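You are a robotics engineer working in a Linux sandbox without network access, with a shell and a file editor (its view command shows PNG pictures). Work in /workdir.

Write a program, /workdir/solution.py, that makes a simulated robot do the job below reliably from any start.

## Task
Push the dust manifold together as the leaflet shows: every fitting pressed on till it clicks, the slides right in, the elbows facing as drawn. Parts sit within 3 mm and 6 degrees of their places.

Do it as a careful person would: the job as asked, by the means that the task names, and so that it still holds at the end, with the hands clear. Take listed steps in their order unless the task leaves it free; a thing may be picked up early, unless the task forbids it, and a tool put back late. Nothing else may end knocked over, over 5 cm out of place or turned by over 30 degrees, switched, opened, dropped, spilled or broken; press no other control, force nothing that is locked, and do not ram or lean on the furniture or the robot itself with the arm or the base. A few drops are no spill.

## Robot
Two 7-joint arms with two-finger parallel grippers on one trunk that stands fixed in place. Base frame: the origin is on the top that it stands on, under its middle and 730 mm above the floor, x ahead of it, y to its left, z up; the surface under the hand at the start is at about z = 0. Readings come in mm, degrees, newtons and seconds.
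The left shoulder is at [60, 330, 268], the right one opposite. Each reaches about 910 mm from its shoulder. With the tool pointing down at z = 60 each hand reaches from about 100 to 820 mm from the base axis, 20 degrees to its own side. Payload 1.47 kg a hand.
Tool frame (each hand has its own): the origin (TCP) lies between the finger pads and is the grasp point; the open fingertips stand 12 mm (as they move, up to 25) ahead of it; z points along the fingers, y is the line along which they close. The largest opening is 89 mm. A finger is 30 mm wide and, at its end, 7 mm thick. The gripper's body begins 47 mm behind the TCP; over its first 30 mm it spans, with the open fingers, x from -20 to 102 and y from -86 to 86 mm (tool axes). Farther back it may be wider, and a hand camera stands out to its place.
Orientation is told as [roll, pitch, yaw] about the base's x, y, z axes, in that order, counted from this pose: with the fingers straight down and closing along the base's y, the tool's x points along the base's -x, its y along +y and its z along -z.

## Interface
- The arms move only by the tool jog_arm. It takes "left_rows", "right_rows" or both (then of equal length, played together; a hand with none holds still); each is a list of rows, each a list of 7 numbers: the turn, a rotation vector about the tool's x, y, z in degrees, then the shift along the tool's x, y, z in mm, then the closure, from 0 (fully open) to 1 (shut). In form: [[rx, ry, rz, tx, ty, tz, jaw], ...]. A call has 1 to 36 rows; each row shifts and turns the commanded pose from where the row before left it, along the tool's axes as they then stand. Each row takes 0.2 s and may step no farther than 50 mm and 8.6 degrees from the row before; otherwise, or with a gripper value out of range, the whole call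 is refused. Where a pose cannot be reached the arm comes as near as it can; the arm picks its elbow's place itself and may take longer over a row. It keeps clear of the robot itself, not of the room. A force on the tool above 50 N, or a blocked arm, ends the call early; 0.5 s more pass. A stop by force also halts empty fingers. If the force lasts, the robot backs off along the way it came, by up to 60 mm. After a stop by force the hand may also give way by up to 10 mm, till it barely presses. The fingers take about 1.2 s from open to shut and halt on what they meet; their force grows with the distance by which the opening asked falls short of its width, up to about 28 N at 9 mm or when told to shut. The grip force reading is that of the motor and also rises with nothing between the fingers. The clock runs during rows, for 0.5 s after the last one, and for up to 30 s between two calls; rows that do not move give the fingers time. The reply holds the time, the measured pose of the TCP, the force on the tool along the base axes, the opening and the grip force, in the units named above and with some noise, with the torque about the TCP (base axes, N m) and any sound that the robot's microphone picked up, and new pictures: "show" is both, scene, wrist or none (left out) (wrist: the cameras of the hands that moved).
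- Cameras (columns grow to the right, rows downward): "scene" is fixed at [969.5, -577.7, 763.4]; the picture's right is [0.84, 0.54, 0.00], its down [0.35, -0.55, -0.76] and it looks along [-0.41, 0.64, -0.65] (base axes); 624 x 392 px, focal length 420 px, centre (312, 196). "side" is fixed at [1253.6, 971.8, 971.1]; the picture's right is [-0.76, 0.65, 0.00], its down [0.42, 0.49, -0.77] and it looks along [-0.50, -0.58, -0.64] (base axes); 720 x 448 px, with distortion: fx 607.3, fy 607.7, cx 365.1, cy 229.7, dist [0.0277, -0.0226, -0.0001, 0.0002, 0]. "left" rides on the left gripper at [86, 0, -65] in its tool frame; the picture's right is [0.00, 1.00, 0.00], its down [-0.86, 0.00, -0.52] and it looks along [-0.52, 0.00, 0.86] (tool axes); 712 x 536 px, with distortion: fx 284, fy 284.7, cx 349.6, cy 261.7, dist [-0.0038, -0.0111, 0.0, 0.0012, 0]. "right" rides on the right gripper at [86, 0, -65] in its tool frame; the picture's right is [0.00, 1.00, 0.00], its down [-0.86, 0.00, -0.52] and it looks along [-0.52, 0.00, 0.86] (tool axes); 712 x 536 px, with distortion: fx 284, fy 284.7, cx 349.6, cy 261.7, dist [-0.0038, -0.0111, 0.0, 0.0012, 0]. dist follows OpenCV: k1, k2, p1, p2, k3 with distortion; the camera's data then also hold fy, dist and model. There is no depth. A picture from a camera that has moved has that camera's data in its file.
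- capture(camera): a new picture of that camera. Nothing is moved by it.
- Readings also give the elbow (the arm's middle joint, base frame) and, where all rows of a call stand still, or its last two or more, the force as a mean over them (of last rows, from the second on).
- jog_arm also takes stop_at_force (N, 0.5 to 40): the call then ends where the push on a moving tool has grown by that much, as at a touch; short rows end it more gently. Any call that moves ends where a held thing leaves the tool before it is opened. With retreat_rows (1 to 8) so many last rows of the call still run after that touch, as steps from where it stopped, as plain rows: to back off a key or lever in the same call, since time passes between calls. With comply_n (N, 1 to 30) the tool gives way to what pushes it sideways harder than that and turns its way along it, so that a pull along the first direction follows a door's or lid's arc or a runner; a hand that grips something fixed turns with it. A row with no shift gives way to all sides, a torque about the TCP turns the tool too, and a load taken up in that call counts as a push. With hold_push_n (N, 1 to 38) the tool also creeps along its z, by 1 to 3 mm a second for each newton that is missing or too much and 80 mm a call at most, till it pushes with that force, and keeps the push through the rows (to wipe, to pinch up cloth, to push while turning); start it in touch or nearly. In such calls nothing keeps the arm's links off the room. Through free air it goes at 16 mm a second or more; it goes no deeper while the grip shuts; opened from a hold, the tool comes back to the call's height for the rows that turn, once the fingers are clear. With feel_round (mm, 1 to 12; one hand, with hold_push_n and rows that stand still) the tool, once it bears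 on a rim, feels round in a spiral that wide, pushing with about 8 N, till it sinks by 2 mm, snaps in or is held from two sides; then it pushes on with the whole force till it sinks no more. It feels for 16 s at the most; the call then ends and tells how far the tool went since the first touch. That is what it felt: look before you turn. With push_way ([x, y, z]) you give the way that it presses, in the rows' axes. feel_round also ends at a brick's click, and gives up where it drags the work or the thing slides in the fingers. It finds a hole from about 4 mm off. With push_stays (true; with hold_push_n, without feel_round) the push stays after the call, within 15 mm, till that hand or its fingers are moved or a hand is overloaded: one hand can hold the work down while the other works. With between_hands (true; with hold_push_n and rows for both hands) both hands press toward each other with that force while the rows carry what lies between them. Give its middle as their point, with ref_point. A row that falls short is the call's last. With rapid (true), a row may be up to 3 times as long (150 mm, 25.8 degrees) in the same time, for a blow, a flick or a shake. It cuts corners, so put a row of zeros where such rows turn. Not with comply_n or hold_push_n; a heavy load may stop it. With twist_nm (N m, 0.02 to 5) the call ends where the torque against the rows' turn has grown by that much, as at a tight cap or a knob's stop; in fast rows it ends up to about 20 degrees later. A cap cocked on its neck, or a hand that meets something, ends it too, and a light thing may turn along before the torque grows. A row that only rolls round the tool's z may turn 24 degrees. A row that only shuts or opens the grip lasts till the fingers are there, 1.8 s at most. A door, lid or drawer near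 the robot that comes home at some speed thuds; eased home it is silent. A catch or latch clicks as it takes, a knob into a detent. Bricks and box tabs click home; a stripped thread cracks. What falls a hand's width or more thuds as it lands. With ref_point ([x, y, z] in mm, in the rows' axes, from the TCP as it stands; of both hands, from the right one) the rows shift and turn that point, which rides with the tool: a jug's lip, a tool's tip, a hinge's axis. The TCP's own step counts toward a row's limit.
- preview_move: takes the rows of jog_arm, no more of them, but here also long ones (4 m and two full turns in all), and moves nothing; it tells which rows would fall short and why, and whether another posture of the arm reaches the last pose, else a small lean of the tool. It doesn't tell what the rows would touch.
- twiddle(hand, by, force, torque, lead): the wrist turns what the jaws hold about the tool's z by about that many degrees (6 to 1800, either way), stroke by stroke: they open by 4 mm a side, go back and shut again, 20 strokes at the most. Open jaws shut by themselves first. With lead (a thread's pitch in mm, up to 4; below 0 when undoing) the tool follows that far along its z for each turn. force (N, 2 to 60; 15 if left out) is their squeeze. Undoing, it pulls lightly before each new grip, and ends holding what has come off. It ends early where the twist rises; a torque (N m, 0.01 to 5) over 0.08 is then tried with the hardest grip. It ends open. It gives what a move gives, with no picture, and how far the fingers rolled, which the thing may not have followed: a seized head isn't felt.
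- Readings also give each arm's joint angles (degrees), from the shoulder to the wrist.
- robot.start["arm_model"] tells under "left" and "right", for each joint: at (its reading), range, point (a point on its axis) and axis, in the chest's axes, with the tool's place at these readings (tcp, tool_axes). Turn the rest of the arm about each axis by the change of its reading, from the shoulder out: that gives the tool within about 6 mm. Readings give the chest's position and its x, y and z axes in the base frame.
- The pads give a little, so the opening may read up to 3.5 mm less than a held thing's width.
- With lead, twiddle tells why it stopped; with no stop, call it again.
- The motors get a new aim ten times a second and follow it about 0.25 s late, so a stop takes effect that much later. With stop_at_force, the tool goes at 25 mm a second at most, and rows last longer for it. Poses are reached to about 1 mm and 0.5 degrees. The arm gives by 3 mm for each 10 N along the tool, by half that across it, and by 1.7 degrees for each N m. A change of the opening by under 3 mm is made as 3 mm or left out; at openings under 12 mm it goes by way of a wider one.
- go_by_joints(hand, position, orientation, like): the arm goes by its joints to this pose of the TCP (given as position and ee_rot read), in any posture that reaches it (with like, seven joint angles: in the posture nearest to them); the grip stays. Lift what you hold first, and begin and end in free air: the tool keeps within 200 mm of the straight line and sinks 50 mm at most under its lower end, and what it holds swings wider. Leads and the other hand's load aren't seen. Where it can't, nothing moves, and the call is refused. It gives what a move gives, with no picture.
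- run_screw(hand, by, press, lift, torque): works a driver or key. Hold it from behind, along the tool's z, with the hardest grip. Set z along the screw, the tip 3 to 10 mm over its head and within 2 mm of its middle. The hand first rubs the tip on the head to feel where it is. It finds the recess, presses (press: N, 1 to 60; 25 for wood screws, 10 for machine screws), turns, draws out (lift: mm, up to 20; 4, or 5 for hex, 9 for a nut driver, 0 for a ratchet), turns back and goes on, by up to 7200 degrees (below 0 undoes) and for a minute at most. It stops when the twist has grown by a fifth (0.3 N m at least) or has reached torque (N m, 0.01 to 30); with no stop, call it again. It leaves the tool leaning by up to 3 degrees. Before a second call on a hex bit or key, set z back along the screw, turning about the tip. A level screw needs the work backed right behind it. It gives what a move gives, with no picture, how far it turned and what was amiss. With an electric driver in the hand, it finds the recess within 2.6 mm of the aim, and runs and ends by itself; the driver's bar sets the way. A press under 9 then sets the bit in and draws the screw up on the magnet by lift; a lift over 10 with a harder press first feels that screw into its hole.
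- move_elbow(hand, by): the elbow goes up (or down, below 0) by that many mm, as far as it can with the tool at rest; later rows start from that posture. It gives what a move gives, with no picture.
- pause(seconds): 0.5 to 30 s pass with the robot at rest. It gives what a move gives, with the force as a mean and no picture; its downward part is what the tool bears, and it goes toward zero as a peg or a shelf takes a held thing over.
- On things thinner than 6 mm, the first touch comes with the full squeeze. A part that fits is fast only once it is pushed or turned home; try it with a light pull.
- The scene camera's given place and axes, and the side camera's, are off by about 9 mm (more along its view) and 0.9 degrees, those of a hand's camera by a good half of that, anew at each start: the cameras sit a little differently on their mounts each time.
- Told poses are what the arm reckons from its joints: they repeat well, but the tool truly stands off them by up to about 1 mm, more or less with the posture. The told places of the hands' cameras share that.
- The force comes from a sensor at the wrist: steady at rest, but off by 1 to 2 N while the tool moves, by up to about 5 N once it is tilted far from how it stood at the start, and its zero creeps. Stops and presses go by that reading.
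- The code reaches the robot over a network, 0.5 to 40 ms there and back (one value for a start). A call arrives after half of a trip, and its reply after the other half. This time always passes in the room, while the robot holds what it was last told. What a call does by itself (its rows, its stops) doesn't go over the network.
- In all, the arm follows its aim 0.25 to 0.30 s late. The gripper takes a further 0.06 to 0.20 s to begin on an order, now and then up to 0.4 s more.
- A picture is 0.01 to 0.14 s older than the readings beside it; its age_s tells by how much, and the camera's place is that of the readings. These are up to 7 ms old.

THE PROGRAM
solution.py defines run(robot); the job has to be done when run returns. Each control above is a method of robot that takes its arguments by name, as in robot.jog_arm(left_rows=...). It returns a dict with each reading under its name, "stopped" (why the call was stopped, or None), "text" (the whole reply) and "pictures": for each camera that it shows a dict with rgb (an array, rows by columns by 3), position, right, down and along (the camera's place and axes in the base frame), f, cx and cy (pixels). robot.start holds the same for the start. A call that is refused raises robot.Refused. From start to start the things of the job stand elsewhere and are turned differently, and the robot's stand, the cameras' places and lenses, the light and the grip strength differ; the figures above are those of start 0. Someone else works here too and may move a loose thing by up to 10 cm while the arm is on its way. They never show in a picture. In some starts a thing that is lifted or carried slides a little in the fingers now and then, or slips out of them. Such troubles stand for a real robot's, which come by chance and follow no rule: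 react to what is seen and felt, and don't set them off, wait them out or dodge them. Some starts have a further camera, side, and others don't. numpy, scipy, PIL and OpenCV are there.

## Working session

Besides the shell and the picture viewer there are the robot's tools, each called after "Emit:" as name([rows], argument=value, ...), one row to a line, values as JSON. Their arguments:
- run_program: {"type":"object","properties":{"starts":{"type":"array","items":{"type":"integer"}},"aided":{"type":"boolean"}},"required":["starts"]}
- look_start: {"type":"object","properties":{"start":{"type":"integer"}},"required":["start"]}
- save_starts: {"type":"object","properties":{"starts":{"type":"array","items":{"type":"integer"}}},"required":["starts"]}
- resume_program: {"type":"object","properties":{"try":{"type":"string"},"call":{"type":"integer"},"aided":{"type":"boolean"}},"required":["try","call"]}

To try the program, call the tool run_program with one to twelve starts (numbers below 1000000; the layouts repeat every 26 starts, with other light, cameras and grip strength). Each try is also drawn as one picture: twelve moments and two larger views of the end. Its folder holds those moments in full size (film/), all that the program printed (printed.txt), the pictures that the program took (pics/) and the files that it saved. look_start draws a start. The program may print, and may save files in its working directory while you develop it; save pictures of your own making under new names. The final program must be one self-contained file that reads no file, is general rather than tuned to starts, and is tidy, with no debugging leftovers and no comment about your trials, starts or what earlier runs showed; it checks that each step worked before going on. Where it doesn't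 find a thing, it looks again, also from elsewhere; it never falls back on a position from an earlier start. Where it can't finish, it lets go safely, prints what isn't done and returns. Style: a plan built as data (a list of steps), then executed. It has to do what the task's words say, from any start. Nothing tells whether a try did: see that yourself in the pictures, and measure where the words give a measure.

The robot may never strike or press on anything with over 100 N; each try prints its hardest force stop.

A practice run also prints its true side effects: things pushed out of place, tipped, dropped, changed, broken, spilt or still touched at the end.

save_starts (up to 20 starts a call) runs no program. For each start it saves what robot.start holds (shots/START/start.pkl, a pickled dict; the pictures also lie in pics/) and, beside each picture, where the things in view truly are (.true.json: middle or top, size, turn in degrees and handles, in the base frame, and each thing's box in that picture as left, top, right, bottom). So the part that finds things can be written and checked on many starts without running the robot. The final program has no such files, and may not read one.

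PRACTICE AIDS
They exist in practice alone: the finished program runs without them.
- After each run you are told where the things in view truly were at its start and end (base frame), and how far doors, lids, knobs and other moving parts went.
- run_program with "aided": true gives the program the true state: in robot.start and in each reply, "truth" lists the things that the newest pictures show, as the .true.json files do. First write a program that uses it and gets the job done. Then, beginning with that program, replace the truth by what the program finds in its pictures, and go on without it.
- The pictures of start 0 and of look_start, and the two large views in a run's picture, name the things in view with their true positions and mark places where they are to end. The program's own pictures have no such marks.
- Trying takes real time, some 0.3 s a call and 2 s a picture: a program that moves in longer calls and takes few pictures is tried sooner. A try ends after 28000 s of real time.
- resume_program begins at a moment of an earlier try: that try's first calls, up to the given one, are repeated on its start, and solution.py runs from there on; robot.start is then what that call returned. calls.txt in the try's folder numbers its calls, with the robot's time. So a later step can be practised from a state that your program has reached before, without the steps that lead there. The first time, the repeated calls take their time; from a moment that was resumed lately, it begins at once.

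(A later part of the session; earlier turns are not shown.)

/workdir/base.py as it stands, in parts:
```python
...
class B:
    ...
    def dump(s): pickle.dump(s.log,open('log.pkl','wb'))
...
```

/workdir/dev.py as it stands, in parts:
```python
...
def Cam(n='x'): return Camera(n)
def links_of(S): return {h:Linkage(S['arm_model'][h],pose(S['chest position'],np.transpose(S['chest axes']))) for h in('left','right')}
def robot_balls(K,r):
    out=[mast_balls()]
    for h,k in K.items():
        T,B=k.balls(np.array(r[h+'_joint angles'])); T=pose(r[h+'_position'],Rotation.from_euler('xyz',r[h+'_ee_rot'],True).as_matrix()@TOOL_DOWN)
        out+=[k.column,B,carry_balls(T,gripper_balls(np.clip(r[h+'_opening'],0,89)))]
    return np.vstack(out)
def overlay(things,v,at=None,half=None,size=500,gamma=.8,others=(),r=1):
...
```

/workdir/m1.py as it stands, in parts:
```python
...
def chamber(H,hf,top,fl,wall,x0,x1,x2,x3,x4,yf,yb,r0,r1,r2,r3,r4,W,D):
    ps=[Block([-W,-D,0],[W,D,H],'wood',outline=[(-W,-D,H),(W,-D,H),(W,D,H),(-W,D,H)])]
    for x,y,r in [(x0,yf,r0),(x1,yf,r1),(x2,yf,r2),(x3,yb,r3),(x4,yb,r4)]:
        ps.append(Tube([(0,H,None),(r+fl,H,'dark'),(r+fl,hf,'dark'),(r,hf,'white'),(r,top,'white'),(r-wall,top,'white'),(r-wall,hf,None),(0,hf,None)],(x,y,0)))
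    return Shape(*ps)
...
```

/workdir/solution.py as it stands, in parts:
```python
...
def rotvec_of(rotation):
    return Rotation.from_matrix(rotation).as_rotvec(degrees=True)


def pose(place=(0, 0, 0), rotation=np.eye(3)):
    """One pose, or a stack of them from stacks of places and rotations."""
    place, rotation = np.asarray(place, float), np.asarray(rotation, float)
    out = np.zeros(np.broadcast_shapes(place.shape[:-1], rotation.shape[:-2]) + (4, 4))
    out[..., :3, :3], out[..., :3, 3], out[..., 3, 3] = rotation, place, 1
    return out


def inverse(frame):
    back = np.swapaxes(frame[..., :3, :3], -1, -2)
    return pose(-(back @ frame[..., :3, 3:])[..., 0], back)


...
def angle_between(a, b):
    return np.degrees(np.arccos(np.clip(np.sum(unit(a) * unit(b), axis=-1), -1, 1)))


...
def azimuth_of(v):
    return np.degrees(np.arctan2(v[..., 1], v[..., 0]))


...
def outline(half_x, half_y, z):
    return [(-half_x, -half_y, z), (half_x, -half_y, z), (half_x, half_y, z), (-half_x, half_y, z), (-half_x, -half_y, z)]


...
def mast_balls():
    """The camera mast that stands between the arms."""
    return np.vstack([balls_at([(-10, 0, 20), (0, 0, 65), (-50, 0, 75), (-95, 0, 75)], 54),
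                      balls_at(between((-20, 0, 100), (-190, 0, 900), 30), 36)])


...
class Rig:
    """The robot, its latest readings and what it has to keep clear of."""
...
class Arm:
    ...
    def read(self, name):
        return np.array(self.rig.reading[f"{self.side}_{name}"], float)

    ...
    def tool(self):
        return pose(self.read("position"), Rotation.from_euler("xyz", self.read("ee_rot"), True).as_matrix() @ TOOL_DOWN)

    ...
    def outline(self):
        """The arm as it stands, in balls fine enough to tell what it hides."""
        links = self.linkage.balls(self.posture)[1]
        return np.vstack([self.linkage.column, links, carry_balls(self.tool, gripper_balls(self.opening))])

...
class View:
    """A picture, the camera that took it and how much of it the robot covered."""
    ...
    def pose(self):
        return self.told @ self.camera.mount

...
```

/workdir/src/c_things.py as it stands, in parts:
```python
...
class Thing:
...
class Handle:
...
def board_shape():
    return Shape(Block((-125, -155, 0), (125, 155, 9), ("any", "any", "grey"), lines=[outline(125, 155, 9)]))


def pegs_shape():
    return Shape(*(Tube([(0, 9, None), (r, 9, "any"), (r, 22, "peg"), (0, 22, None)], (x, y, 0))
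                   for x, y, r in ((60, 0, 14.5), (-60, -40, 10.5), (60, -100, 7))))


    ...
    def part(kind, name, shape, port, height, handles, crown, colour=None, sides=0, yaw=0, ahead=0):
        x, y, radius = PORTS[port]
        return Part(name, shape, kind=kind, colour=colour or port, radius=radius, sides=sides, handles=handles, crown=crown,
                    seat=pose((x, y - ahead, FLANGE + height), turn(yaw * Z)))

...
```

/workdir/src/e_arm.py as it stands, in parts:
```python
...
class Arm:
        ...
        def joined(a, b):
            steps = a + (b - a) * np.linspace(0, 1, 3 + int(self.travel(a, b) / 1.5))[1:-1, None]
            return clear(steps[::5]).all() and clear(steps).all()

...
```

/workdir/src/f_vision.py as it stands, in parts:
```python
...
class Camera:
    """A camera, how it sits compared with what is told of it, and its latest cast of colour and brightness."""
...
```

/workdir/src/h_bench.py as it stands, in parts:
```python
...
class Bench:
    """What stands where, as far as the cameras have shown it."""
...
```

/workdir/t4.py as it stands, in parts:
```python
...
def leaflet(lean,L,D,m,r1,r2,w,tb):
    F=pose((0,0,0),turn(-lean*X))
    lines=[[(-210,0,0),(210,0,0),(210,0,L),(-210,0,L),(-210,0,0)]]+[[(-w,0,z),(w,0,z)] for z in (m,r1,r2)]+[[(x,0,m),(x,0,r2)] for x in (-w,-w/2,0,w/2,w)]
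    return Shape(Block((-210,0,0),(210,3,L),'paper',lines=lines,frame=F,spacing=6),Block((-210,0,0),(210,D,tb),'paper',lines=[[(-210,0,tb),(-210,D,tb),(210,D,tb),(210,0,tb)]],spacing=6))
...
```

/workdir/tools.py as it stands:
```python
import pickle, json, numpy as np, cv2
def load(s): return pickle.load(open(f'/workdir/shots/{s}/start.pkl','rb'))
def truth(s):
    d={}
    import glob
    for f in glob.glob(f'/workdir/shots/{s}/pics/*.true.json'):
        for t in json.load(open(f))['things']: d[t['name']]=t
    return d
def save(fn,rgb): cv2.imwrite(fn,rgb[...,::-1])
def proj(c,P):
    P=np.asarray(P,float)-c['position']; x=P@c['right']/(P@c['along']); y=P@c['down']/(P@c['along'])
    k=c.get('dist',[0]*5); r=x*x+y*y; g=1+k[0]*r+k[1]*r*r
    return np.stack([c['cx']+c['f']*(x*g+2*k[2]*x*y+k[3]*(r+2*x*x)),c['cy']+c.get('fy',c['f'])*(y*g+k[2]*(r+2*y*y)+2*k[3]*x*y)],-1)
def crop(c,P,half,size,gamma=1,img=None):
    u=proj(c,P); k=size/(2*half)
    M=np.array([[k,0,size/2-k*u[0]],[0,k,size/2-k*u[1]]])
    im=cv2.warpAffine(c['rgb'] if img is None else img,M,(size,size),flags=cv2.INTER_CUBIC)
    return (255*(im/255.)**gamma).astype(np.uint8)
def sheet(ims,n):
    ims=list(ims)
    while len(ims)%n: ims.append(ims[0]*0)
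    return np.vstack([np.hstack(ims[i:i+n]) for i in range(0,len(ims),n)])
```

```bash
cd /workdir && df -h . | tail -1; ls runs/013_start113 runs/013_start113/pics | head -20; du -sh runs/013_start113/pics; cat > dev_head.py <<'EOF'


# ================= development tracing (not part of the final program)
import builtins, pickle, time, traceback
_f = open("log.txt", "w"); _p = open("states.pkl", "wb"); _G = dict(depth=0, pics=0, calls=0, truth={}, bench=None, fits=[], stack=[], fitter=None)
def print(*a): builtins.print(*a, file=_f, flush=True)
def note(*a): print('  ' * _G['depth'], *a)
np.set_printoptions(precision=1, suppress=True, linewidth=200)
_call = Rig.call
def _logged(self, control, **k):
    try:
        r = _call(self, control, **k)
    except Halt as e:
        note('REFUSED', control, e); raise
    _G['calls'] += 1
    R = self.reading; side = k.get('hand') or ('left' if 'left_rows' in k else 'right')
    extra = [l for l in R['text'].split('\n') if not l.startswith(('left_', 'right_', 'chest', 't:', 'left joints', 'right joints'))]
    note('. #%d %.0fs' % (_G['calls'], R['t']), control[:3], side[0], R[side + '_position'], 'F', R[side + '_wrist_force'], 'w', R[side + '_opening'], ' '.join('%s=%s' % (a[:4], b) for a, b in k.items() if a in ('stop_at_force', 'hold_push_n', 'feel_round', 'comply_n')),
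          ('dq %.0f' % abs(np.array(k['like']) - R[side + '_joint angles']).max()) if 'like' in k else '', ('STOP ' + str(r)) if r else '', *extra)
    return r
Rig.call = _logged
def _state():
    b = _G['bench']; f = _G['fitter']
    return dict(poses={t.name: t.pose for t in [b.chamber, b.leaflet, *b.pegs, *b.parts.values()]}, boards=[x.pose for x in b.boards], fitted=[p.name for p in b.parts.values() if p.fitted],
                cams={a.side: (a.camera.mount, a.camera.cast) for a in b.rig.arms}, arms={a.side: (a.aim, a.jaw, a.parked) for a in b.rig.arms}, reading={k: v for k, v in b.rig.reading.items() if k not in ('pictures', 'truth')},
                stack=list(_G['stack']), calls=_G['calls'], part=f and f.part.name, grasp=f and f.grasp, holder=f and f.holder and f.holder.side)
def _look(rig, cam):
    r = rig.robot.capture(camera=cam.name); _G['calls'] += 1; _G['pics'] += 1
    for t in r.get('truth', []): _G['truth'][t['name']] = t
    pic = r['pictures'][cam.name]
    pickle.dump(dict(_state(), kind='pic', n=_G['pics'], side=cam.name, pic={k: v for k, v in pic.items() if k != 'rgb'}, truth=r.get('truth')), _p); _p.flush()
    note('. #%d PIC %d %s' % (_G['calls'], _G['pics'], cam.name))
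    return View(pic, cam, np.vstack([mast_balls()] + [arm.outline() for arm in rig.arms]))
Rig.look = _look
def _tname(p):
    return {'cap': 'green blanking cap', 'adaptor': 'vacuum hose adaptor', 'gate': p.colour + ' blast gate', 'slide': p.colour + ' gate slide', 'riser': p.name + ' pipe', 'elbow': p.name.replace('elbow', 'pipe elbow')}[p.kind]
def _vs(p):
    t = _G['truth'].get(_tname(p))
    if not t or p.pose is None: return ''
    return 'err %s tilt %.1f/%s yaw %.1f/%s' % (p.middle - t['centre'], angle_between(p.pose[:3, 2], Z), t['tilt'], azimuth_of(p.pose[:3, 0]), t['yaw'])
_best_fits = best_fits
def best_fits(*a):
    r = _best_fits(*a); _G['fits'].append(r[0][0] if r else 0); return r
_shade = slot_shade
def slot_shade(*a):
    r = _shade(*a); _G['fits'].append(r); return r
def _trace(cls, name, after=None):
    fn = getattr(cls, name)
    def w(self, *a, **k):
        if cls is Fitter: _G['fitter'] = self
        if cls is Job: _G['bench'] = self.bench
        label = name + ''.join(' ' + str(getattr(x, 'part', '') or getattr(x, 'name', '')) for x in a[:1])
        if name == 'fit' and cls is Job: pickle.dump(dict(_state(), kind='step', step=a[0].part), _p); _p.flush()
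        note('>', label); _G['depth'] += 1; _G['stack'].append(name); n = len(_G['fits']); t = time.process_time()
        old = getattr(self, 'grasp', None)
        try:
            r = fn(self, *a, **k)
            note('<', name, ' '.join('%.2f' % x for x in _G['fits'][n:][-8:]) if after else '', after(self, a, r, old) if after else '', 'cpu %.0f' % (time.process_time() - t) if time.process_time() - t > 3 else '') if after or time.process_time() - t > 3 else None
            return r
        except Halt as e:
            if not getattr(e, 'told', 0): note('!! HALT', name, e, ' '.join('%.2f' % x for x in _G['fits'][n:][-8:])); e.told = 1
            raise
        finally: _G['depth'] -= 1; _G['stack'].pop()
    setattr(cls, name, w)
def _delta(a, b):
    c = inverse(a) @ b; return '%s %s' % (c[:3, 3], rotvec_of(c[:3, :3]))
_trace(Job, 'survey', lambda s, a, r, o: ''.join('\n      %s %s' % (p.name, 'MISSING' if p.pose is None else _vs(p)) for p in s.bench.parts.values()))
_trace(Job, 'fit'); _trace(Job, 'stand_clear')
_trace(Bench, 'confirm', lambda s, a, r, o: '%s %s' % (r, _vs(a[0]))); _trace(Bench, 'find_slot', lambda s, a, r, o: r); _trace(Bench, 'tour')
_trace(Planner, 'next_move', lambda s, a, m, o: ('%.1f ' % m.cost + ('' if m.seats else 'REST ') + ' '.join('%s%.0f/%.0f' % (h.arm.side[0], s.grips.widths[h.grip], angle_between(h.tool[:3, 2], -Z)) for h in m.holds)) if m else 'NONE')
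for _n in 'pick_up hand_over set_down seat press_on slide_in press_home let_go'.split(): _trace(Fitter, _n)
_trace(Fitter, 'sighting', lambda s, a, r, o: _delta(a[1], r))
_trace(Fitter, 'check_grasp', lambda s, a, r, o: _delta(o, s.grasp) + ' ' + _vs(s.held))
_trace(Fitter, 'seen_seat', lambda s, a, r, o: '%s tilt %.1f' % ((r - s.bench.chamber.pose @ s.part.seat)[:3, 3], angle_between(r[:3, 2], Z)))
_trace(Fitter, 'offset_from_seat', lambda s, a, r, o: '%.1f mm %.1f deg ' % r + _vs(s.part))
_run = run
RESUME = None
def run(robot):
    t = time.time()
    try:
        pickle.dump(dict(kind='start', start={k: v for k, v in robot.start.items() if k != 'pictures'}), _p)
        for x in robot.start.get('truth', []): _G['truth'][x['name']] = x
        _run(robot)
    except Exception:
        print(traceback.format_exc()); builtins.print('CRASH', traceback.format_exc()[-300:])
    print('real %.0f cpu %.0f calls %d pics %d' % (time.time() - t, time.process_time(), _G['calls'], _G['pics']))
EOF
cat > build.sh <<'EOF'
#!/bin/sh
cd /workdir
if [ "$1" = final ]; then cat src/*.py > solution.py; else cat src/*.py dev_head.py $@ > solution.py; fi
python -c "import ast;ast.parse(open('solution.py').read())" && wc -l solution.py
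EOF
chmod +x build.sh; cat > only2.py <<'EOF'
_make_plan = make_plan
def make_plan(): return [s for s in _make_plan() if s.picture in (1, 2, 7) or s.part in ('blue gate', 'blue slide', 'small riser', 'small elbow')]
EOF
./build.sh only2.py; python -m pyflakes solution.py 2>/dev/null | head
```

```text
/dev/vda        252G  2.2G   79G   3% /
runs/013_start113:
calls.txt
film
film.png
log.pkl
log.txt
pics
printed.txt
solution.py

runs/013_start113/pics:
000_left.json
000_left.png
000_right.json
000_right.png
000_scene.json
000_scene.png
000_side.json
000_side.png
003_left.json
13M	runs/013_start113/pics
2163 solution.py
```

Emit:
run_program(starts=[104,119], aided=true)

```text
start 104: the program ran to its end; ended at 3259 s after 1522 calls; force stops 0; side effects: none; picture: runs/014_start104/film.png
truly, at the start (base frame, mm): dust manifold chamber middle [445.0, 135.0, 39.0], turned 87.0 degrees; red gate slide middle [613.0, -107.0, 20.0], turned 85.0 degrees; yellow gate slide middle [624.0, -267.0, 20.0], turned -118.0 degrees; blue gate slide middle [602.0, -178.0, 20.0], turned 81.0 degrees; red blast gate middle [451.0, -187.0, 31.0], turned -87.0 degrees; large riser pipe middle [501.0, 429.0, 31.0], turned 78.0 degrees; large pipe elbow middle [531.0, 501.0, 41.0], turned 88.0 degrees; yellow blast gate middle [387.0, -314.0, 27.0], turned -142.0 degrees; medium riser pipe middle [405.0, 423.0, 27.0], turned -123.0 degrees; medium pipe elbow middle [634.0, 259.0, 17.0], turned -49.0 degrees; blue blast gate middle [505.0, -288.0, 31.0], turned 129.0 degrees; small riser pipe middle [401.0, 568.0, 23.0], turned -6.0 degrees; small pipe elbow middle [644.0, 550.0, 23.0], turned -103.0 degrees; green blanking cap middle [372.0, -219.0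, 19.0], turned 112.0 degrees; vacuum hose adaptor middle [511.0, -93.0, 31.0], turned 148.0 degrees; pipe fitting board middle [529.0, 447.0, 11.0], turned 88.0 degrees
truly, at the end (base frame, mm): dust manifold chamber middle [467.0, 181.0, 41.0], turned 88.0 degrees; red gate slide middle [613.0, -107.0, 20.0], turned 85.0 degrees; yellow gate slide middle [624.0, -267.0, 20.0], turned -118.0 degrees; blue gate slide middle [541.0, -568.0, 11.0], turned 67.0 degrees; red blast gate middle [504.0, -211.0, 31.0], turned -88.0 degrees; large riser pipe middle [501.0, 430.0, 31.0], turned 71.0 degrees; large pipe elbow middle [531.0, 502.0, 41.0], turned 88.0 degrees; yellow blast gate middle [387.0, -314.0, 27.0], turned -142.0 degrees; medium riser pipe middle [405.0, 424.0, 27.0], turned -124.0 degrees; medium pipe elbow middle [634.0, 259.0, 17.0], turned -49.0 degrees; blue blast gate middle [513.0, 283.0, 90.0], turned 87.0 degrees; small riser pipe middle [513.0, 282.0, 125.0], turned 162.0 degrees; small pipe elbow middle [580.0, 348.0, 23.0], turned -154.0 degrees; green blanking cap middle [413.0, 132.0, 75.0], turned 29.0 degrees; vacuum hose adaptor middle [418.0, 241.0, 101.0], turned 125.0 degrees; new featherboard middle [266.0, -554.0, 7.0], turned 176.0 degrees

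start 119: the program ran to its end; ended at 1381 s after 759 calls; force stops 0; side effects: dust slide blue is still touched; picture: runs/014_start119/film.png
truly, at the start (base frame, mm): dust manifold chamber middle [460.0, 130.0, 39.0], turned 90.0 degrees; red gate slide middle [619.0, -84.0, 20.0], turned 114.0 degrees; yellow gate slide middle [673.0, -271.0, 17.0], turned -82.0 degrees; blue gate slide middle [575.0, -164.0, 20.0], turned 8.0 degrees; red blast gate middle [477.0, -152.0, 31.0], turned 91.0 degrees; large riser pipe middle [623.0, 454.0, 31.0], turned 125.0 degrees; large pipe elbow middle [458.0, 501.0, 29.0], turned 88.0 degrees; yellow blast gate middle [498.0, -77.0, 31.0], turned 90.0 degrees; medium riser pipe middle [361.0, 347.0, 26.0], turned 171.0 degrees; medium pipe elbow middle [505.0, 349.0, 26.0], turned -73.0 degrees; blue blast gate middle [439.0, -337.0, 21.0], turned -171.0 degrees; small riser pipe middle [470.0, 312.0, 19.0], turned -156.0 degrees; small pipe elbow middle [575.0, 559.0, 23.0], turned 27.0 degrees; green blanking cap middle [398.0, -101.0, 19.0], turned 90.0 degrees; vacuum hose adaptor middle [368.0, -172.0, 31.0], turned 131.0 degrees; manifold leaflet middle [218.0, 97.0, 133.0], turned 89.0 degrees
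truly, at the end (base frame, mm): dust manifold chamber middle [460.0, 130.0, 39.0], turned 90.0 degrees; red gate slide middle [619.0, -84.0, 20.0], turned 114.0 degrees; yellow gate slide middle [673.0, -271.0, 17.0], turned -82.0 degrees; blue gate slide middle [322.0, 508.0, 355.0], turned 26.0 degrees; red blast gate middle [477.0, -152.0, 31.0], turned 91.0 degrees; large riser pipe middle [623.0, 454.0, 31.0], turned 125.0 degrees; large pipe elbow middle [458.0, 501.0, 29.0], turned 88.0 degrees; yellow blast gate middle [498.0, -77.0, 31.0], turned 90.0 degrees; medium riser pipe middle [361.0, 347.0, 26.0], turned 171.0 degrees; medium pipe elbow middle [505.0, 349.0, 26.0], turned -73.0 degrees; blue blast gate middle [502.0, 235.0, 85.0], turned 89.0 degrees; small riser pipe middle [470.0, 312.0, 19.0], turned -156.0 degrees; small pipe elbow middle [575.0, 559.0, 23.0], turned 27.0 degrees; green blanking cap middle [408.0, 80.0, 73.0], turned 131.0 degrees; vacuum hose adaptor middle [408.0, 189.0, 97.0], turned 75.0 degrees; new featherboard middle [266.0, -555.0, 7.0], turned 176.0 degrees
```

```bash
cd /workdir; tail -1 runs/014_start104/log.txt; tail -1 runs/014_start119/log.txt; grep -n "HALT\|> fit\|Not done\|Error" runs/014_start104/log.txt | cut -c1-170 | head -60
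```

```text
real 3176 cpu 561 calls 1521 pics 554
real 1228 cpu 247 calls 756 pics 236
64: > fit adaptor
85:     !! HALT pick_up the adaptor could not be gripped 0.34
107:     !! HALT pick_up the adaptor could not be gripped 0.35
319:     !! HALT pick_up the adaptor could not be gripped 0.39
392: > fit cap
447: > fit adaptor
472:     !! HALT pick_up the adaptor could not be gripped 0.40
598: > fit blue gate
675: > fit blue slide
865:       !! HALT slide_in the blue slide does not go into its slot 0.26 0.43 0.26 0.27 0.46 0.25 0.27 0.40
870:       !! HALT set_down go_by_joints was refused: it found no way there; nothing moved 
871: > fit blue slide
1654:   !! HALT fit the blue slide is nowhere to be seen 0.22 0.21 0.22 0.22 0.25 0.25 0.22 0.22
1655: > fit small riser
1750: > fit small elbow
1899:       !! HALT sighting the small elbow is not where it was 0.06
2015:     !! HALT pick_up the small elbow could not be gripped 0.54
2037:     !! HALT pick_up the small elbow could not be gripped 0.55
2039: > fit small elbow
2060:     !! HALT pick_up the small elbow could not be gripped 0.54
2082:     !! HALT pick_up the small elbow could not be gripped 0.53
2102:     !! HALT pick_up the small elbow could not be gripped 0.47
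2124:     !! HALT pick_up the small elbow could not be gripped 0.55
2146:     !! HALT pick_up the small elbow could not be gripped 0.51
2150:Not done: fit blue slide: the blue slide is nowhere to be seen
2151:Not done: fit small elbow: the small elbow could not be gripped
```

```bash
cd /workdir && grep -n "HALT\|> fit\|Not done\|Error" runs/014_start119/log.txt | cut -c1-170 | head -30; awk '/> fit adaptor/,/> fit cap/' runs/014_start119/log.txt | sed 's/^ *//' | cut -c1-170 | head -110
```

```text
64: > fit adaptor
124: > fit cap
181: > fit blue gate
283: > fit blue slide
325:       !! HALT slide_in the blue slide or its seat has moved 0.13 0.27 0.39
429:       !! HALT slide_in the blue slide or its seat has moved 0.28 0.45 0.29 0.29 0.48 0.26 0.29 0.46
571:       !! HALT slide_in the blue slide does not go into its slot 0.23 0.38 0.22 0.26 0.43 0.18 0.20 0.43
576:       !! HALT set_down go_by_joints was refused: it found no way there; nothing moved 
577: > fit blue slide
889:       !! HALT slide_in the blue slide does not go into its slot 0.18 0.39 0.15 0.18 0.40 0.18 0.18 0.38
932:     !! HALT seat the blue slide has slid in the fingers 
1046:   !! HALT fit the hands find no way to take the blue slide to its seat 0.26 0.22 0.22 0.10 0.34 0.40 0.40 0.59
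1047: > fit small riser
1102:   !! HALT fit the hands find no way to take the small riser to its seat 0.51 0.59 0.51 0.59 0.51 0.59 0.51 0.59
1103: > fit small riser
1159:   !! HALT fit the hands find no way to take the small riser to its seat 0.51 0.58 0.50 0.58 0.49 0.57 0.51 0.59
1160: > fit small elbow
1161:   !! HALT fit the small riser is not on 
1162: > fit small elbow
1163:   !! HALT fit the small riser is not on 
1166:Not done: fit blue slide: the hands find no way to take the blue slide to its seat
1167:Not done: fit small riser: the hands find no way to take the small riser to its seat
1168:Not done: fit small elbow: the small riser is not on
> fit adaptor
> confirm adaptor
. #47 98s go_ r [392.9, -119.2, 146.2] F [1.0, 0.3, 0.8] w 88.8  dq 6 
. #48 PIC 22 right
. #49 104s go_ r [437.9, -193.7, 138.0] F [-0.5, 0.0, -1.5] w 88.8  dq 4 
. #50 PIC 23 right
. #51 105s go_ r [384.7, -90.4, 129.4] F [0.0, 0.1, 0.3] w 88.8  dq 1 
. #52 PIC 24 right
< confirm 0.07 0.06 0.05 0.07 0.10 0.40 0.50 0.50 True err [ 0.8 -0.4  0.6] tilt 99.1/100 yaw 47.8/131.0 cpu 6
> next_move
< next_move  6.0 l33/9 l33/90 cpu 4
> pick_up 
. #53 117s go_ r [433.4, -408.9, 277.0] F [0.0, 0.5, -0.3] w 88.8  dq 8 
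. #54 119s go_ r [216.7, -602.3, 391.2] F [0.1, 0.1, 0.1] w 88.8  dq 1 
. #55 121s jog l [332.2, 487.0, 390.1] F [0.0, 0.3, -0.2] w 44.3   
. #56 123s go_ l [514.7, 249.1, 250.6] F [0.3, 0.7, 0.2] w 44.3  dq 2 
. #57 125s go_ l [342.6, -141.4, 111.9] F [0.0, 0.4, 0.2] w 44.3  dq 1 
> sighting 
. #58 PIC 25 left
< sighting 0.36 [-0.1 -0.3  0.8] [ 0.2 -0.   0. ] 
. #59 126s jog l [341.7, -142.1, 112.0] F [0.2, 0.3, 0.0] w 44.3   
. #60 127s jog l [341.7, -140.7, 111.0] F [0.5, 0.2, -0.2] w 44.3   
. #61 128s jog l [342.2, -141.4, 111.7] F [0.2, 0.4, 0.1] w 44.3   
. #62 133s jog l [348.9, -149.2, 46.7] F [0.2, 0.2, 0.2] w 44.3 stop=6  
. #63 134s jog l [349.0, -149.5, 46.9] F [0.3, 0.5, 0.5] w 34.9   
. #64 137s jog l [348.9, -149.4, 116.8] F [0.0, 0.9, -0.2] w 34.9   
> check_grasp
. #65 PIC 26 left
< check_grasp 0.51 [-1.7  0.6  0.7] [ 0.8 -0.  -0. ] err [-0.4  0.1  2. ] tilt 99.0/100 yaw -48.9/133.0 
> seat 
. #66 139s go_ l [458.0, -120.7, 362.3] F [0.2, -0.3, -1.0] w 34.9  dq 1 
. #67 142s go_ l [413.7, 206.5, 193.1] F [0.2, 0.2, -1.3] w 34.9  dq 0 
> check_grasp
. #68 PIC 27 left
< check_grasp 0.52 [ 0.1 -1.2 -0.3] [-0.7 -0.1 -0. ] err [-0.2  2.2 -0.1] tilt 0.8/1 yaw -105.1/75.0 
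> seen_seat 
< seen_seat 0.57 [ 0.2 -0.1 -0.5] tilt 0.3 
. #69 145s jog l [413.1, 209.6, 146.0] F [0.3, -0.2, -1.6] w 34.9 stop=5  
> press_on
> check_grasp
. #70 PIC 28 left
< check_grasp 0.51 [0.2 0.2 0.1] [ 0.  -0.1 -0. ] err [-0.3  2.1 -0.2] tilt 0.2/1 yaw -105.1/75.0 
> seen_seat 
< seen_seat 0.61 [ 0.2 -0.2 -0.3] tilt 0.2 
. #71 146s jog l [413.7, 209.0, 144.8] F [0.7, 0.1, -1.5] w 34.9   
. #72 147s jog l [413.9, 208.9, 145.4] F [0.4, 0.2, -1.5] w 34.9   
. #73 148s jog l [412.4, 209.0, 146.6] F [0.4, 0.0, -1.5] w 34.9   
. #74 152s jog l [413.2, 208.9, 130.4] F [0.2, -0.5, 0.9] w 34.9 stop=5  STOP stopped in row 15 (left hand): the force on the tool changed by as much as was asked; the co
. #75 160s jog l [414.5, 207.1, 126.2] F [-0.1, 0.6, 0.5] w 34.9 hold=12 feel=4  STOP stopped in row 5 (left hand): it sank and bears again, or is held from two sides; th
. #76 164s jog l [414.2, 207.9, 122.0] F [-0.2, -0.8, -0.5] w 34.9 stop=26  STOP stopped in row 14 (left hand): the force on the tool changed by as much as was asked; the
. #77 164s jog l [414.3, 207.6, 122.2] F [-2.2, 1.0, -0.2] w 34.9   
. #78 166s jog l [414.9, 207.2, 122.0] F [0.5, -0.1, -1.3] w 44.7   
. #79 166s jog l [414.9, 207.2, 122.1] F [0.6, -0.2, -1.4] w 44.7   
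. #80 169s jog l [431.2, 269.8, 122.1] F [0.3, -0.4, -1.6] w 44.7 stop=8  
> offset_from_seat 
. #81 PIC 29 left
> seen_seat 
< seen_seat 0.57 [0.1 0.3 0.2] tilt 0.2 
< offset_from_seat 0.57 0.49 1.9 mm 2.4 deg err [-0.3  2.6 -1. ] tilt 0.0/2 yaw 89.9/75.0 
< fit   cpu 10
> fit cap
```

```bash
cd /workdir && cat > lg.py <<'EOF'
import sys,re
d,a,b=sys.argv[1],int(sys.argv[2]),int(sys.argv[3]); full=len(sys.argv)>4
import glob
L=open(glob.glob(f'/workdir/runs/*{d}/log.txt')[0]).read().split('\n')
for i,l in enumerate(L[a-1:b],a):
    s=l.strip()
    if s.startswith('>') and re.match(r'> (check_grasp|seen_seat|sighting|offset_from|next_move|find_slot)',s): continue
    if s.startswith('.') and not full and not re.search('STOP|heard',s): continue
    s=re.sub(r'stopped in row (\d+) \((left|right) hand\): ',r'r\1 ',s)
    s=re.sub(r'the force on the tool changed by as much as was asked; the commanded pose is now the measured (pose|one)','force',s)
    s=s.replace(', ',' ').replace('  ',' ')
    print(i,s[:int(sys.argv[5]) if len(sys.argv)>5 else 200])
EOF
sed -n '104,110p' runs/014_start119/log.txt | cut -c60-420; python lg.py 014_start104 64 110 f
```

```text
err [-0.3  2.1 -0.2] tilt 0.2/1 yaw -105.1/75.0 


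-1.5] w 34.9   
-1.5] w 34.9   
-1.5] w 34.9   
64 > fit adaptor
65 > confirm adaptor
66 . #47 104s go_ r [504.5 -90.3 161.2] F [0.5 1.8 0.8] w 88.8 dq 5
67 . #48 PIC 22 right
68 . #49 108s go_ r [501.4 -102.7 160.9] F [-0.4 -0.7 -1.1] w 88.8 dq 6
69 . #50 PIC 23 right
70 < confirm 0.42 0.64 0.26 0.27 0.59 0.59 True err [ 1.3 -0.6 0.8] tilt 99.4/100 yaw 67.8/148.0
72 < next_move 4.4 r33/24 r33/75
73 > pick_up
74 . #51 112s jog r [501.3 -102.3 160.7] F [-0.3 -0.5 -1.2] w 43.5
75 . #52 116s go_ r [465.4 -64.0 107.0] F [0.9 1.8 0.8] w 43.5 dq 3
77 . #53 PIC 24 right
78 < sighting 0.34 [ 0.2 0.4 -1. ] [ 0.1 -0.  0. ]
79 . #54 117s jog r [465.8 -65.0 107.2] F [0.7 1.7 0.8] w 43.5
80 . #55 118s jog r [466.2 -64.8 107.3] F [0.6 1.4 1.0] w 43.5
81 . #56 123s jog r [489.2 -79.4 46.5] F [0.6 1.8 1.0] w 43.5 stop=6
82 . #57 124s jog r [489.2 -79.2 46.8] F [0.7 1.8 0.8] w 36.8
83 . #58 125s jog r [489.2 -79.2 46.8] F [0.8 1.8 0.8] w 44.5
84 . #59 128s jog r [466.8 -64.3 106.1] F [0.7 1.8 0.7] w 44.5 stop=8
85 !! HALT pick_up the adaptor could not be gripped 0.34
86 > let_go
87 > confirm adaptor
88 . #60 130s go_ r [504.5 -90.3 160.9] F [0.6 1.5 0.8] w 44.5 dq 1
89 . #61 PIC 25 right
90 . #62 134s go_ r [501.4 -101.5 160.5] F [-0.1 -0.7 -1.1] w 44.5 dq 6
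91 . #63 PIC 26 right
92 < confirm 0.43 0.57 True err [ 1.3 -0.1 -0.5] tilt 99.6/100 yaw 66.7/-178.0
94 < next_move 6.2 r33/25 r33/75 cpu 4
95 > pick_up
96 . #64 143s go_ r [464.9 -64.3 107.0] F [0.6 1.8 0.9] w 44.5 dq 3
98 . #65 PIC 27 right
99 < sighting 0.35 [ 0.3 0.5 -1.5] [ 0.2 -0.  0. ]
100 . #66 144s jog r [466.2 -64.7 107.2] F [0.6 1.7 1.0] w 44.5
101 . #67 145s jog r [465.4 -66.2 105.9] F [0.7 1.8 1.1] w 44.5
102 . #68 146s jog r [465.7 -65.4 106.7] F [0.3 1.5 0.6] w 44.5
103 . #69 151s jog r [489.3 -80.9 47.1] F [0.5 1.8 1.0] w 44.5 stop=6
104 . #70 152s jog r [489.2 -81.0 47.1] F [0.7 1.6 1.0] w 37.6
105 . #71 153s jog r [489.2 -81.0 47.1] F [0.7 1.7 0.8] w 44.5
106 . #72 156s jog r [466.6 -65.9 105.2] F [0.9 1.7 0.7] w 44.5 stop=8
107 !! HALT pick_up the adaptor could not be gripped 0.35
108 > let_go
109 > confirm adaptor
110 . #73 158s go_ r [504.4 -92.1 160.5] F [0.8 1.4 0.7] w 44.5 dq 1
```

```bash
cd /workdir && ls runs/014_start119/pics | sed -n '1,14p;60,64p' | tr '\n' ' '; head -5 runs/014_start119/calls.txt | cut -c1-150; cat >> dev.py <<'EOF'
class Run:
    def __init__(s,d):
        s.dir=glob.glob(f'/workdir/runs/*{d}')[0]; s.pics={}; s.steps={}; f=open(s.dir+'/states.pkl','rb')
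        while True:
            try: e=pickle.load(f)
            except Exception: break
            if e['kind']=='start': s.start=e['start']
            elif e['kind']=='pic': s.pics[e['n']]=e
            else: s.steps.setdefault(e['step'],e)
        s.K=links_of(s.start); s.files=sorted((x for x in glob.glob(s.dir+'/pics/*.png') if not x.split('/')[-1].startswith('000')),key=lambda x:int(x.split('/')[-1].split('_')[0])); s.C={n:Camera(n) for n in('left','right','scene')}
    def view(s,n):
        e=s.pics[n]; c=s.C[e['side']]
        if e['side'] in e['cams']: c.mount,c.cast=e['cams'][e['side']]
        rgb=cv2.imread(s.files[n-1])[...,::-1].copy()
        return View(dict(e['pic'],rgb=rgb),c,robot_balls(s.K,e['reading']))
    def bench(s,n):
        e=s.pics[n] if n in s.pics else s.steps[n]
        class R: start=e['reading']|{'arm_model':s.start['arm_model']}
        b=Bench(Rig(R)); P=e['poses']; b.chamber.pose=P['chamber']; b.leaflet.pose=P['leaflet']; b.pegs=[Thing('pegs',pegs_shape(),P['pegs'])] if 'pegs' in P else []
        b.boards=[Thing('board',board_shape(),x) for x in e['boards']]
        for p in b.parts.values():
            p.pose=P[p.name]; p.fitted=p.name in e['fitted']
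            if p.fitted: b.chamber.shape=b.chamber.shape.joined(p.shape,p.seat)
        b.held=None
        if e['holder']: b.held=replace(b.parts[e['part']],pose=[a for a in b.rig.arms if a.side==e['holder']][0].tool@e['grasp'])
        b.part=b.held or (b.parts[e['part']] if e['part'] else None)
        return b
EOF
cat > show.py <<'EOF'
from dev import *
import sys
# show.py run half pic[:x] ...   overlay of the current part (x: none)
R=Run(sys.argv[1]); half=float(sys.argv[2]); ims=[]
for a in sys.argv[3:]:
    n=int(a.split(':')[0]); m=a.split(':')[1] if ':' in a else ''
    v=R.view(n); b=R.bench(n+1 if 'n' in m else n); p=b.part
    th=[] if 'x' in m else [p]+([b.chamber] if 'c' in m else [])
    im=overlay(th,v,p.middle if half else None,half,size=520 if half else 712,gamma=.7,others=[b.chamber,p],r=0 if not half else 1)
    cv2.putText(im,str(n),(5,20),0,.6,(255,0,0),2); ims.append(im)
k=3 if half else 2
while len(ims)%k and len(ims)>k: ims.append(0*ims[0])
cv2.imwrite('/workdir/v/show.png',np.vstack([np.hstack(ims[i:i+k]) for i in range(0,len(ims),k)])[...,::-1])
EOF
python show.py 014_start119 55 26:x 28:x 29:x 26:n 28:n 29
```

```text
000_left.json 000_left.png 000_right.json 000_right.png 000_scene.json 000_scene.png 000_side.json 000_side.png 004_left.json 004_left.png 007_left.json 007_left.png 009_left.json 009_left.png 079_left.png 083_left.json 083_left.png 085_left.json 085_left.png 1 1.3 s jog_arm
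2 2.2 s jog_arm
3 3.7 s go_by_joints
4 3.8 s capture
5 6.8 s go_by_joints
```

View /workdir/v/show.png

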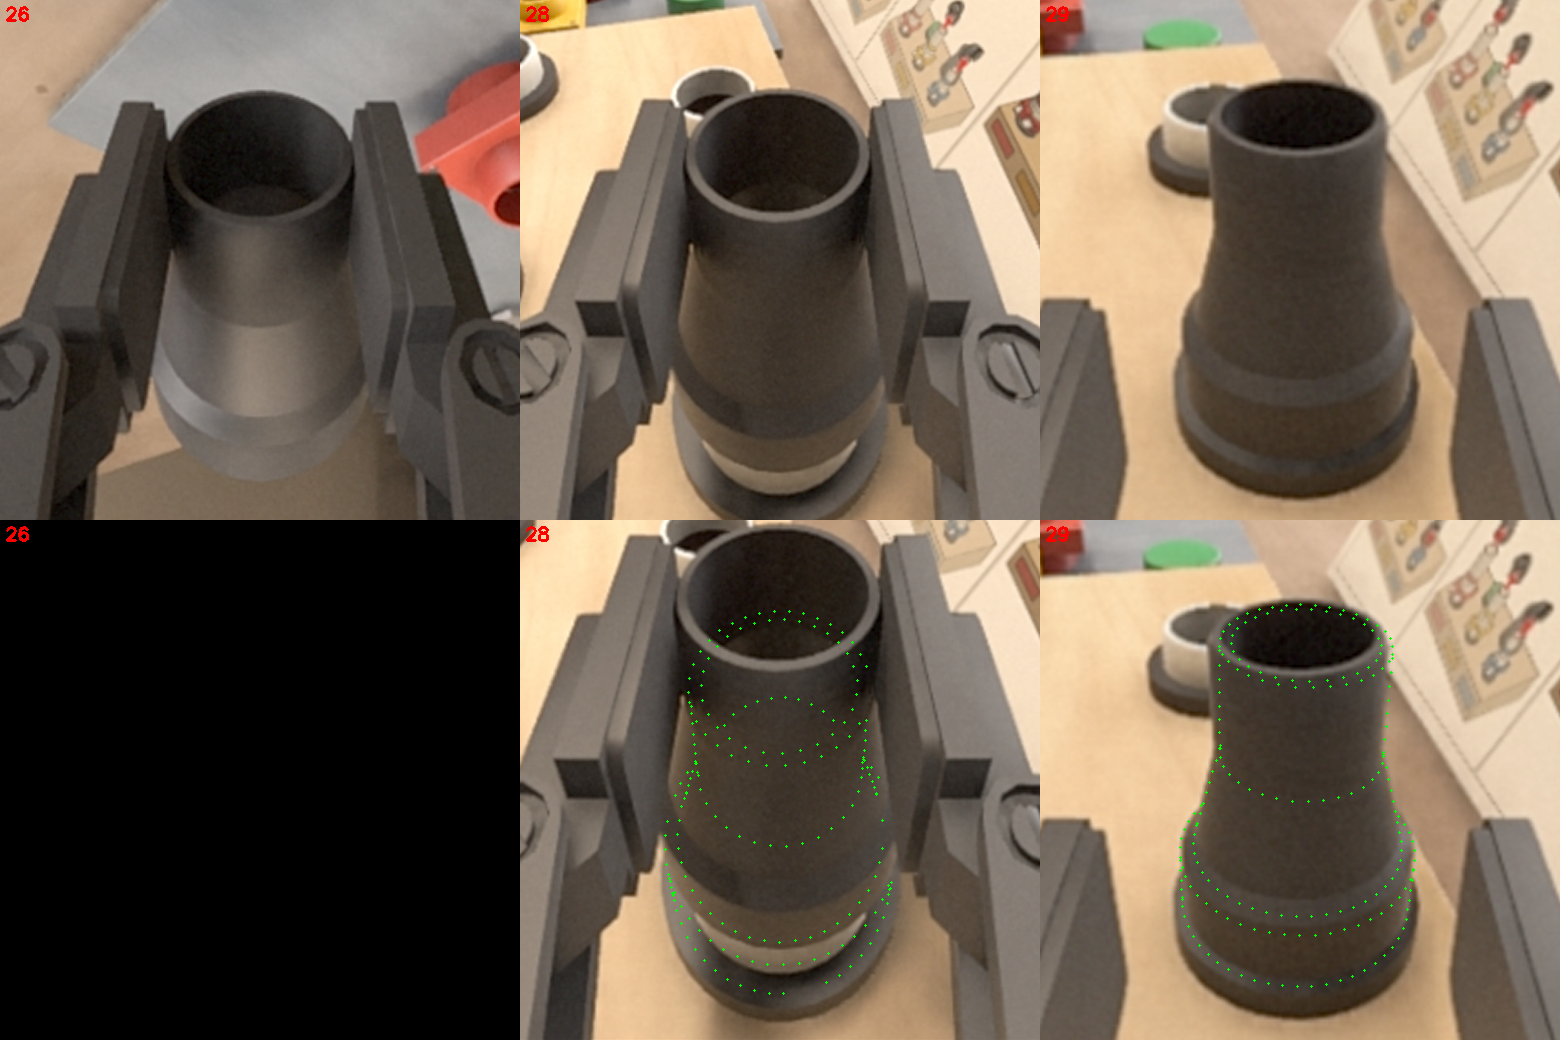

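```bash
cd /workdir && python - <<'EOF'
s=open('show.py').read()
s=s.replace("b=R.bench(n+1 if 'n' in m else n); p=b.part","""b=R.bench(n); p=b.part
    if 'n' in m:
        e=R.pics[n+1]
        if b.held: p.pose=[a for a in b.rig.arms if a.side==R.pics[n]['holder']][0].tool@e['grasp']
        else: p.pose=e['poses'][p.name]
        b.chamber.pose=e['poses']['chamber']""")
open('show.py','w').write(s)
EOF
grep -m3 -o "STOP.*" runs/014_start119/log.txt | cut -c1-330; python lg.py 014_start119 124 330
```

```text
STOP stopped in row 15 (left hand): the force on the tool changed by as much as was asked; the commanded pose now lies on the row's line, as far along as the tool got stopped in row 15 (left hand): the force on the tool changed by as much as was asked; the commanded pose now lies on the row's line, as far along as the tool got
STOP stopped in row 5 (left hand): it sank and bears again, or is held from two sides; the commanded pose is now the measured one the left tool went since the first touch: [1.4, -1.7, -3.8] stopped in row 5 (left hand): it sank and bears again, or is held from two sides; the commanded pose is now the measured one
STOP stopped in row 14 (left hand): the force on the tool changed by as much as was asked; the commanded pose now lies on the row's line, as far along as the tool got heard: snap stopped in row 14 (left hand): the force on the tool changed by as much as was asked; the commanded pose now lies on the row's line, as far along as th
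124 > fit cap
125 > confirm cap
132 < confirm 0.50 0.53 0.56 True err [ 0.6 -1.6 -0.3] tilt 3.2/0 yaw 0.0/90.0
134 < next_move 2.3 l43/12 l43/15
135 > pick_up
143 < sighting 0.58 [3.4 0.9 0.2] [ 0. -0. -0.6]
152 < check_grasp 0.53 [-0.3 0.7 0.8] [-0. -0.7 0. ] err [-1.6 1.  0.6] tilt 2.5/0 yaw 108.4/90.0
153 > seat
157 < check_grasp 0.53 [ 0.6 -0.8 -0.7] [-0.3 -0.4 0. ] err [-1.9 0.4 0.1] tilt 0.5/2 yaw 149.9/131.0
159 < seen_seat 0.63 [ 0.2 -0.2 0.6] tilt 0.1
161 > press_on
164 < check_grasp 0.44 [ 0.7 -0.2 -0. ] [ 0.8 -1.3 0. ] err [-2.  1.5 -0. ] tilt 1.3/2 yaw 149.8/131.0
166 < seen_seat 0.47 [-0.2 -0.9 1.1] tilt 0.1
171 . #109 218s jog l [410.0 78.4 93.2] F [-9.3 7.1 18.3] w 42.4 stop=26  heard: snap
179 < seen_seat 0.61 [ 0.1 -0.4 1. ] tilt 0.1
180 < offset_from_seat 0.61 0.61 3.0 mm 2.4 deg err [-0.3 1.6 -0. ] tilt 0.0/0 yaw 90.2/131.0
181 > fit blue gate
182 > confirm blue gate
189 < find_slot nan nan 2.52 nan True
190 < confirm 0.50 nan nan 2.52 nan True err [ 1. -1.5 1. ] tilt 120.5/122 yaw -171.6/-171.0
192 < next_move 4.3 l41/15 l41/58 r41/76 r41/15
193 > pick_up
200 < sighting 0.55 [ 2.6 0.8 -1.3] [ 0. -0.5 -0.3]
209 < check_grasp 0.52 [ 0.8 0.3 -0.4] [-0.2 -0.  0.6] err [-0.9 0.7 0.3] tilt 120.7/122 yaw -171.4/-171.0
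210 > hand_over
214 < check_grasp 0.64 [-0.3 -0.2 -0.1] [-0.7 0. -0.2] err [-0.6 1.4 0.2] tilt 83.5/84 yaw -158.3/-158.0
219 < sighting 0.55 [-2.9 0.8 -0.4] [ 2.  1.7 -0.5]
229 < check_grasp 0.53 [ 2.2 -1.3 2.1] [-2.1 -2.9 -0. ] err [0.4 0.3 1.3] tilt 83.0/84 yaw -157.0/-158.0
233 > seat
238 < check_grasp 0.39 0.37 [-0.8 -0.5 -1.1] [-1.7 0.9 0.8] err [ 0.5 -1.7 -1.9] tilt 2.1/1 yaw 90.9/90.0
240 < seen_seat 0.49 [ 0.  0.3 -0.1] tilt 0.1
242 > press_on
245 < check_grasp 0.40 0.41 [ 0.3 -0.6 0.6] [-0.7 -0.3 0.5] err [ 1.5 -0.9 -0.4] tilt 0.6/1 yaw 90.9/90.0
247 < seen_seat 0.50 [-0.  0.1 -0. ] tilt 0.1
260 < seen_seat 0.49 [0.1 0.7 0.9] tilt 0.1
261 < offset_from_seat 0.49 0.42 0.9 mm 2.8 deg err [ 0.7 -0.7 -1.5] tilt 0.0/0 yaw 90.2/89.0
262 > press_home
269 < seen_seat 0.60 [0.3 0. 0.6] tilt 0.0
275 . #173 326s jog l [501.9 235.4 131.1] F [-12.6 2.5 28.4] w 17.2 stop=34  heard: snap
276 . #174 327s jog l [501.1 235.3 140.9] F [0.4 0.3 -0.2] w 9.7  STOP r5 the held thing left the tool; the commanded pose is now the measured one r5 the held thing left the tool; the commanded pose is no
280 < seen_seat 0.53 [0.1 0.2 0.9] tilt 0.1
281 < offset_from_seat 0.53 0.49 2.4 mm 3.2 deg err [ 0.7 -0.7 -0.5] tilt 0.0/0 yaw 90.2/89.0
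282 < fit  cpu 3
283 > fit blue slide
284 > confirm blue slide
292 < confirm 0.58 0.50 True err [-0. -1.8 1.5] tilt 2.5/0 yaw 8.4/8.0
294 < next_move 2.9 r14/31 r14/30
295 > pick_up
301 < sighting 0.46 [0.2 1.1 0. ] [ 0. -0.  0.2]
310 < check_grasp 0.32 0.32 [-0.1 -1.4 -0.8] [ 0.9 2.3 -0.5] err [ 1.2 -1.4 0.8] tilt 0.5/1 yaw 8.2/8.0
311 > seat
315 < check_grasp 0.31 0.31 [-1.4 0.3 -0.1] [ 0. -0.9 -0.1] err [ 1.5 -0.5 0.8] tilt 1.2/1 yaw 90.0/90.0
317 < seen_seat 0.35 [ 1.4 -0.3 -0.1] tilt 0.3
319 > slide_in
322 < check_grasp 0.13 0.27 [ 1.6 14.5 -15.7] [16.1 -3.4 -0.5] err [ -9.9 -0.2 -15.8] tilt 16.3/1 yaw 89.4/90.0
324 < seen_seat 0.39 [-0.8 0.1 0.6] tilt 0.3
325 !! HALT slide_in the blue slide or its seat has moved 0.13 0.27 0.39
326 > let_go
327 > set_down
```

```bash
cd /workdir && python - <<'EOF'
s=open('lg.py').read()
s=s.replace("    s=s.replace(', ',' ')","    s=re.sub(r'the force on the tool changed by as much as was asked; the commanded pose now lies on the row.s line, as far along as the tool got','force',s)\n    s=s.replace('; the commanded pose is now the measured one','')\n    m=re.search(r'STOP (.{6,}?) ',s)\n    if m and s.count(m.group(1))>1: s=s[:s.rindex(m.group(1))]\n    s=s.replace(', ',' ')")
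open('lg.py','w').write(s)
EOF
python lg.py 014_start119 248 258 f;  python lg.py 014_start119 270 277 f; grep -n "PIC" runs/014_start119/log.txt | awk -F: '$1>296 && $1<325' | tr -s ' ' | tr '\n' ' '; python show.py 014_start119 55 50:x 52:x 53:x 51:n 52:n 53
```

```text
248 . #153 291s jog r [502.5 230.8 121.6] F [0.0 0.3 -0.8] w 41.6
249 . #154 292s jog r [502.4 231.0 123.0] F [-0.1 0.1 -1.1] w 41.6
250 . #155 293s jog r [503.4 230.2 121.5] F [-0.3 0.4 -0.6] w 41.6
251 . #156 296s jog r [503.1 230.2 99.0] F [-0.1 0.2 -0.8] w 41.6 stop=5
252 . #157 299s jog r [503.8 230.4 98.5] F [-5.6 -8.5 12.6] w 41.6 stop=26
253 . #158 300s jog r [503.4 230.3 99.2] F [-1.1 -0.9 0.9] w 41.6
254 . #159 301s jog r [503.7 230.4 98.0] F [0.0 0.2 -0.5] w 51.7
255 . #160 302s jog r [503.7 230.4 98.1] F [-0.2 0.2 -0.7] w 51.7
256 . #161 305s jog r [508.7 215.3 161.9] F [-0.5 -0.2 -1.3] w 51.7 stop=8
258 . #162 PIC 46 right
270 . #168 314s jog l [500.6 234.8 196.8] F [-0.1 0.2 0.0] w 15.1
271 . #169 315s jog l [500.6 234.9 196.9] F [0.0 0.3 -0.1] w 15.1
272 . #170 316s jog l [501.2 235.6 196.8] F [-0.2 0.5 0.3] w 15.1
273 . #171 320s jog l [501.4 234.8 139.0] F [-0.1 0.2 -0.1] w 15.1 stop=5
274 . #172 322s jog l [501.3 235.3 132.6] F [0.1 0.1 2.2] w 15.1 stop=4
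275 . #173 326s jog l [501.9 235.4 131.1] F [-12.6 2.5 28.4] w 17.2 stop=34  heard: snap
276 . #174 327s jog l [501.1 235.3 140.9] F [0.4 0.3 -0.2] w 9.7  STOP r5 the held thing left the tool 
300: . #186 PIC 51 right 309: . #193 PIC 52 right 314: . #195 PIC 53 right 321: . #197 PIC 54 right Traceback (most recent call last):
  File "/workdir/show.py", line 14, in <module>
    im=overlay(th,v,p.middle if half else None,half,size=520 if half else 712,gamma=.7,others=[b.chamber,p],r=0 if not half else 1)
                    ^^^^^^^^
  File "/workdir/src/c_things.py", line 26, in middle
    return carry(self.pose, self.shape.middle)
  File "/workdir/src/a_geometry.py", line 56, in carry
    return frame[..., :3, :3] @ points + frame[..., :3, 3]
           ~~~~~^^^^^^^^^^^^^
TypeError: 'NoneType' object is not subscriptable
```

```bash
cd /workdir && python show.py 014_start119 55 51:x 52:x 54:x 51 53 54
```

```text
(no output)
```

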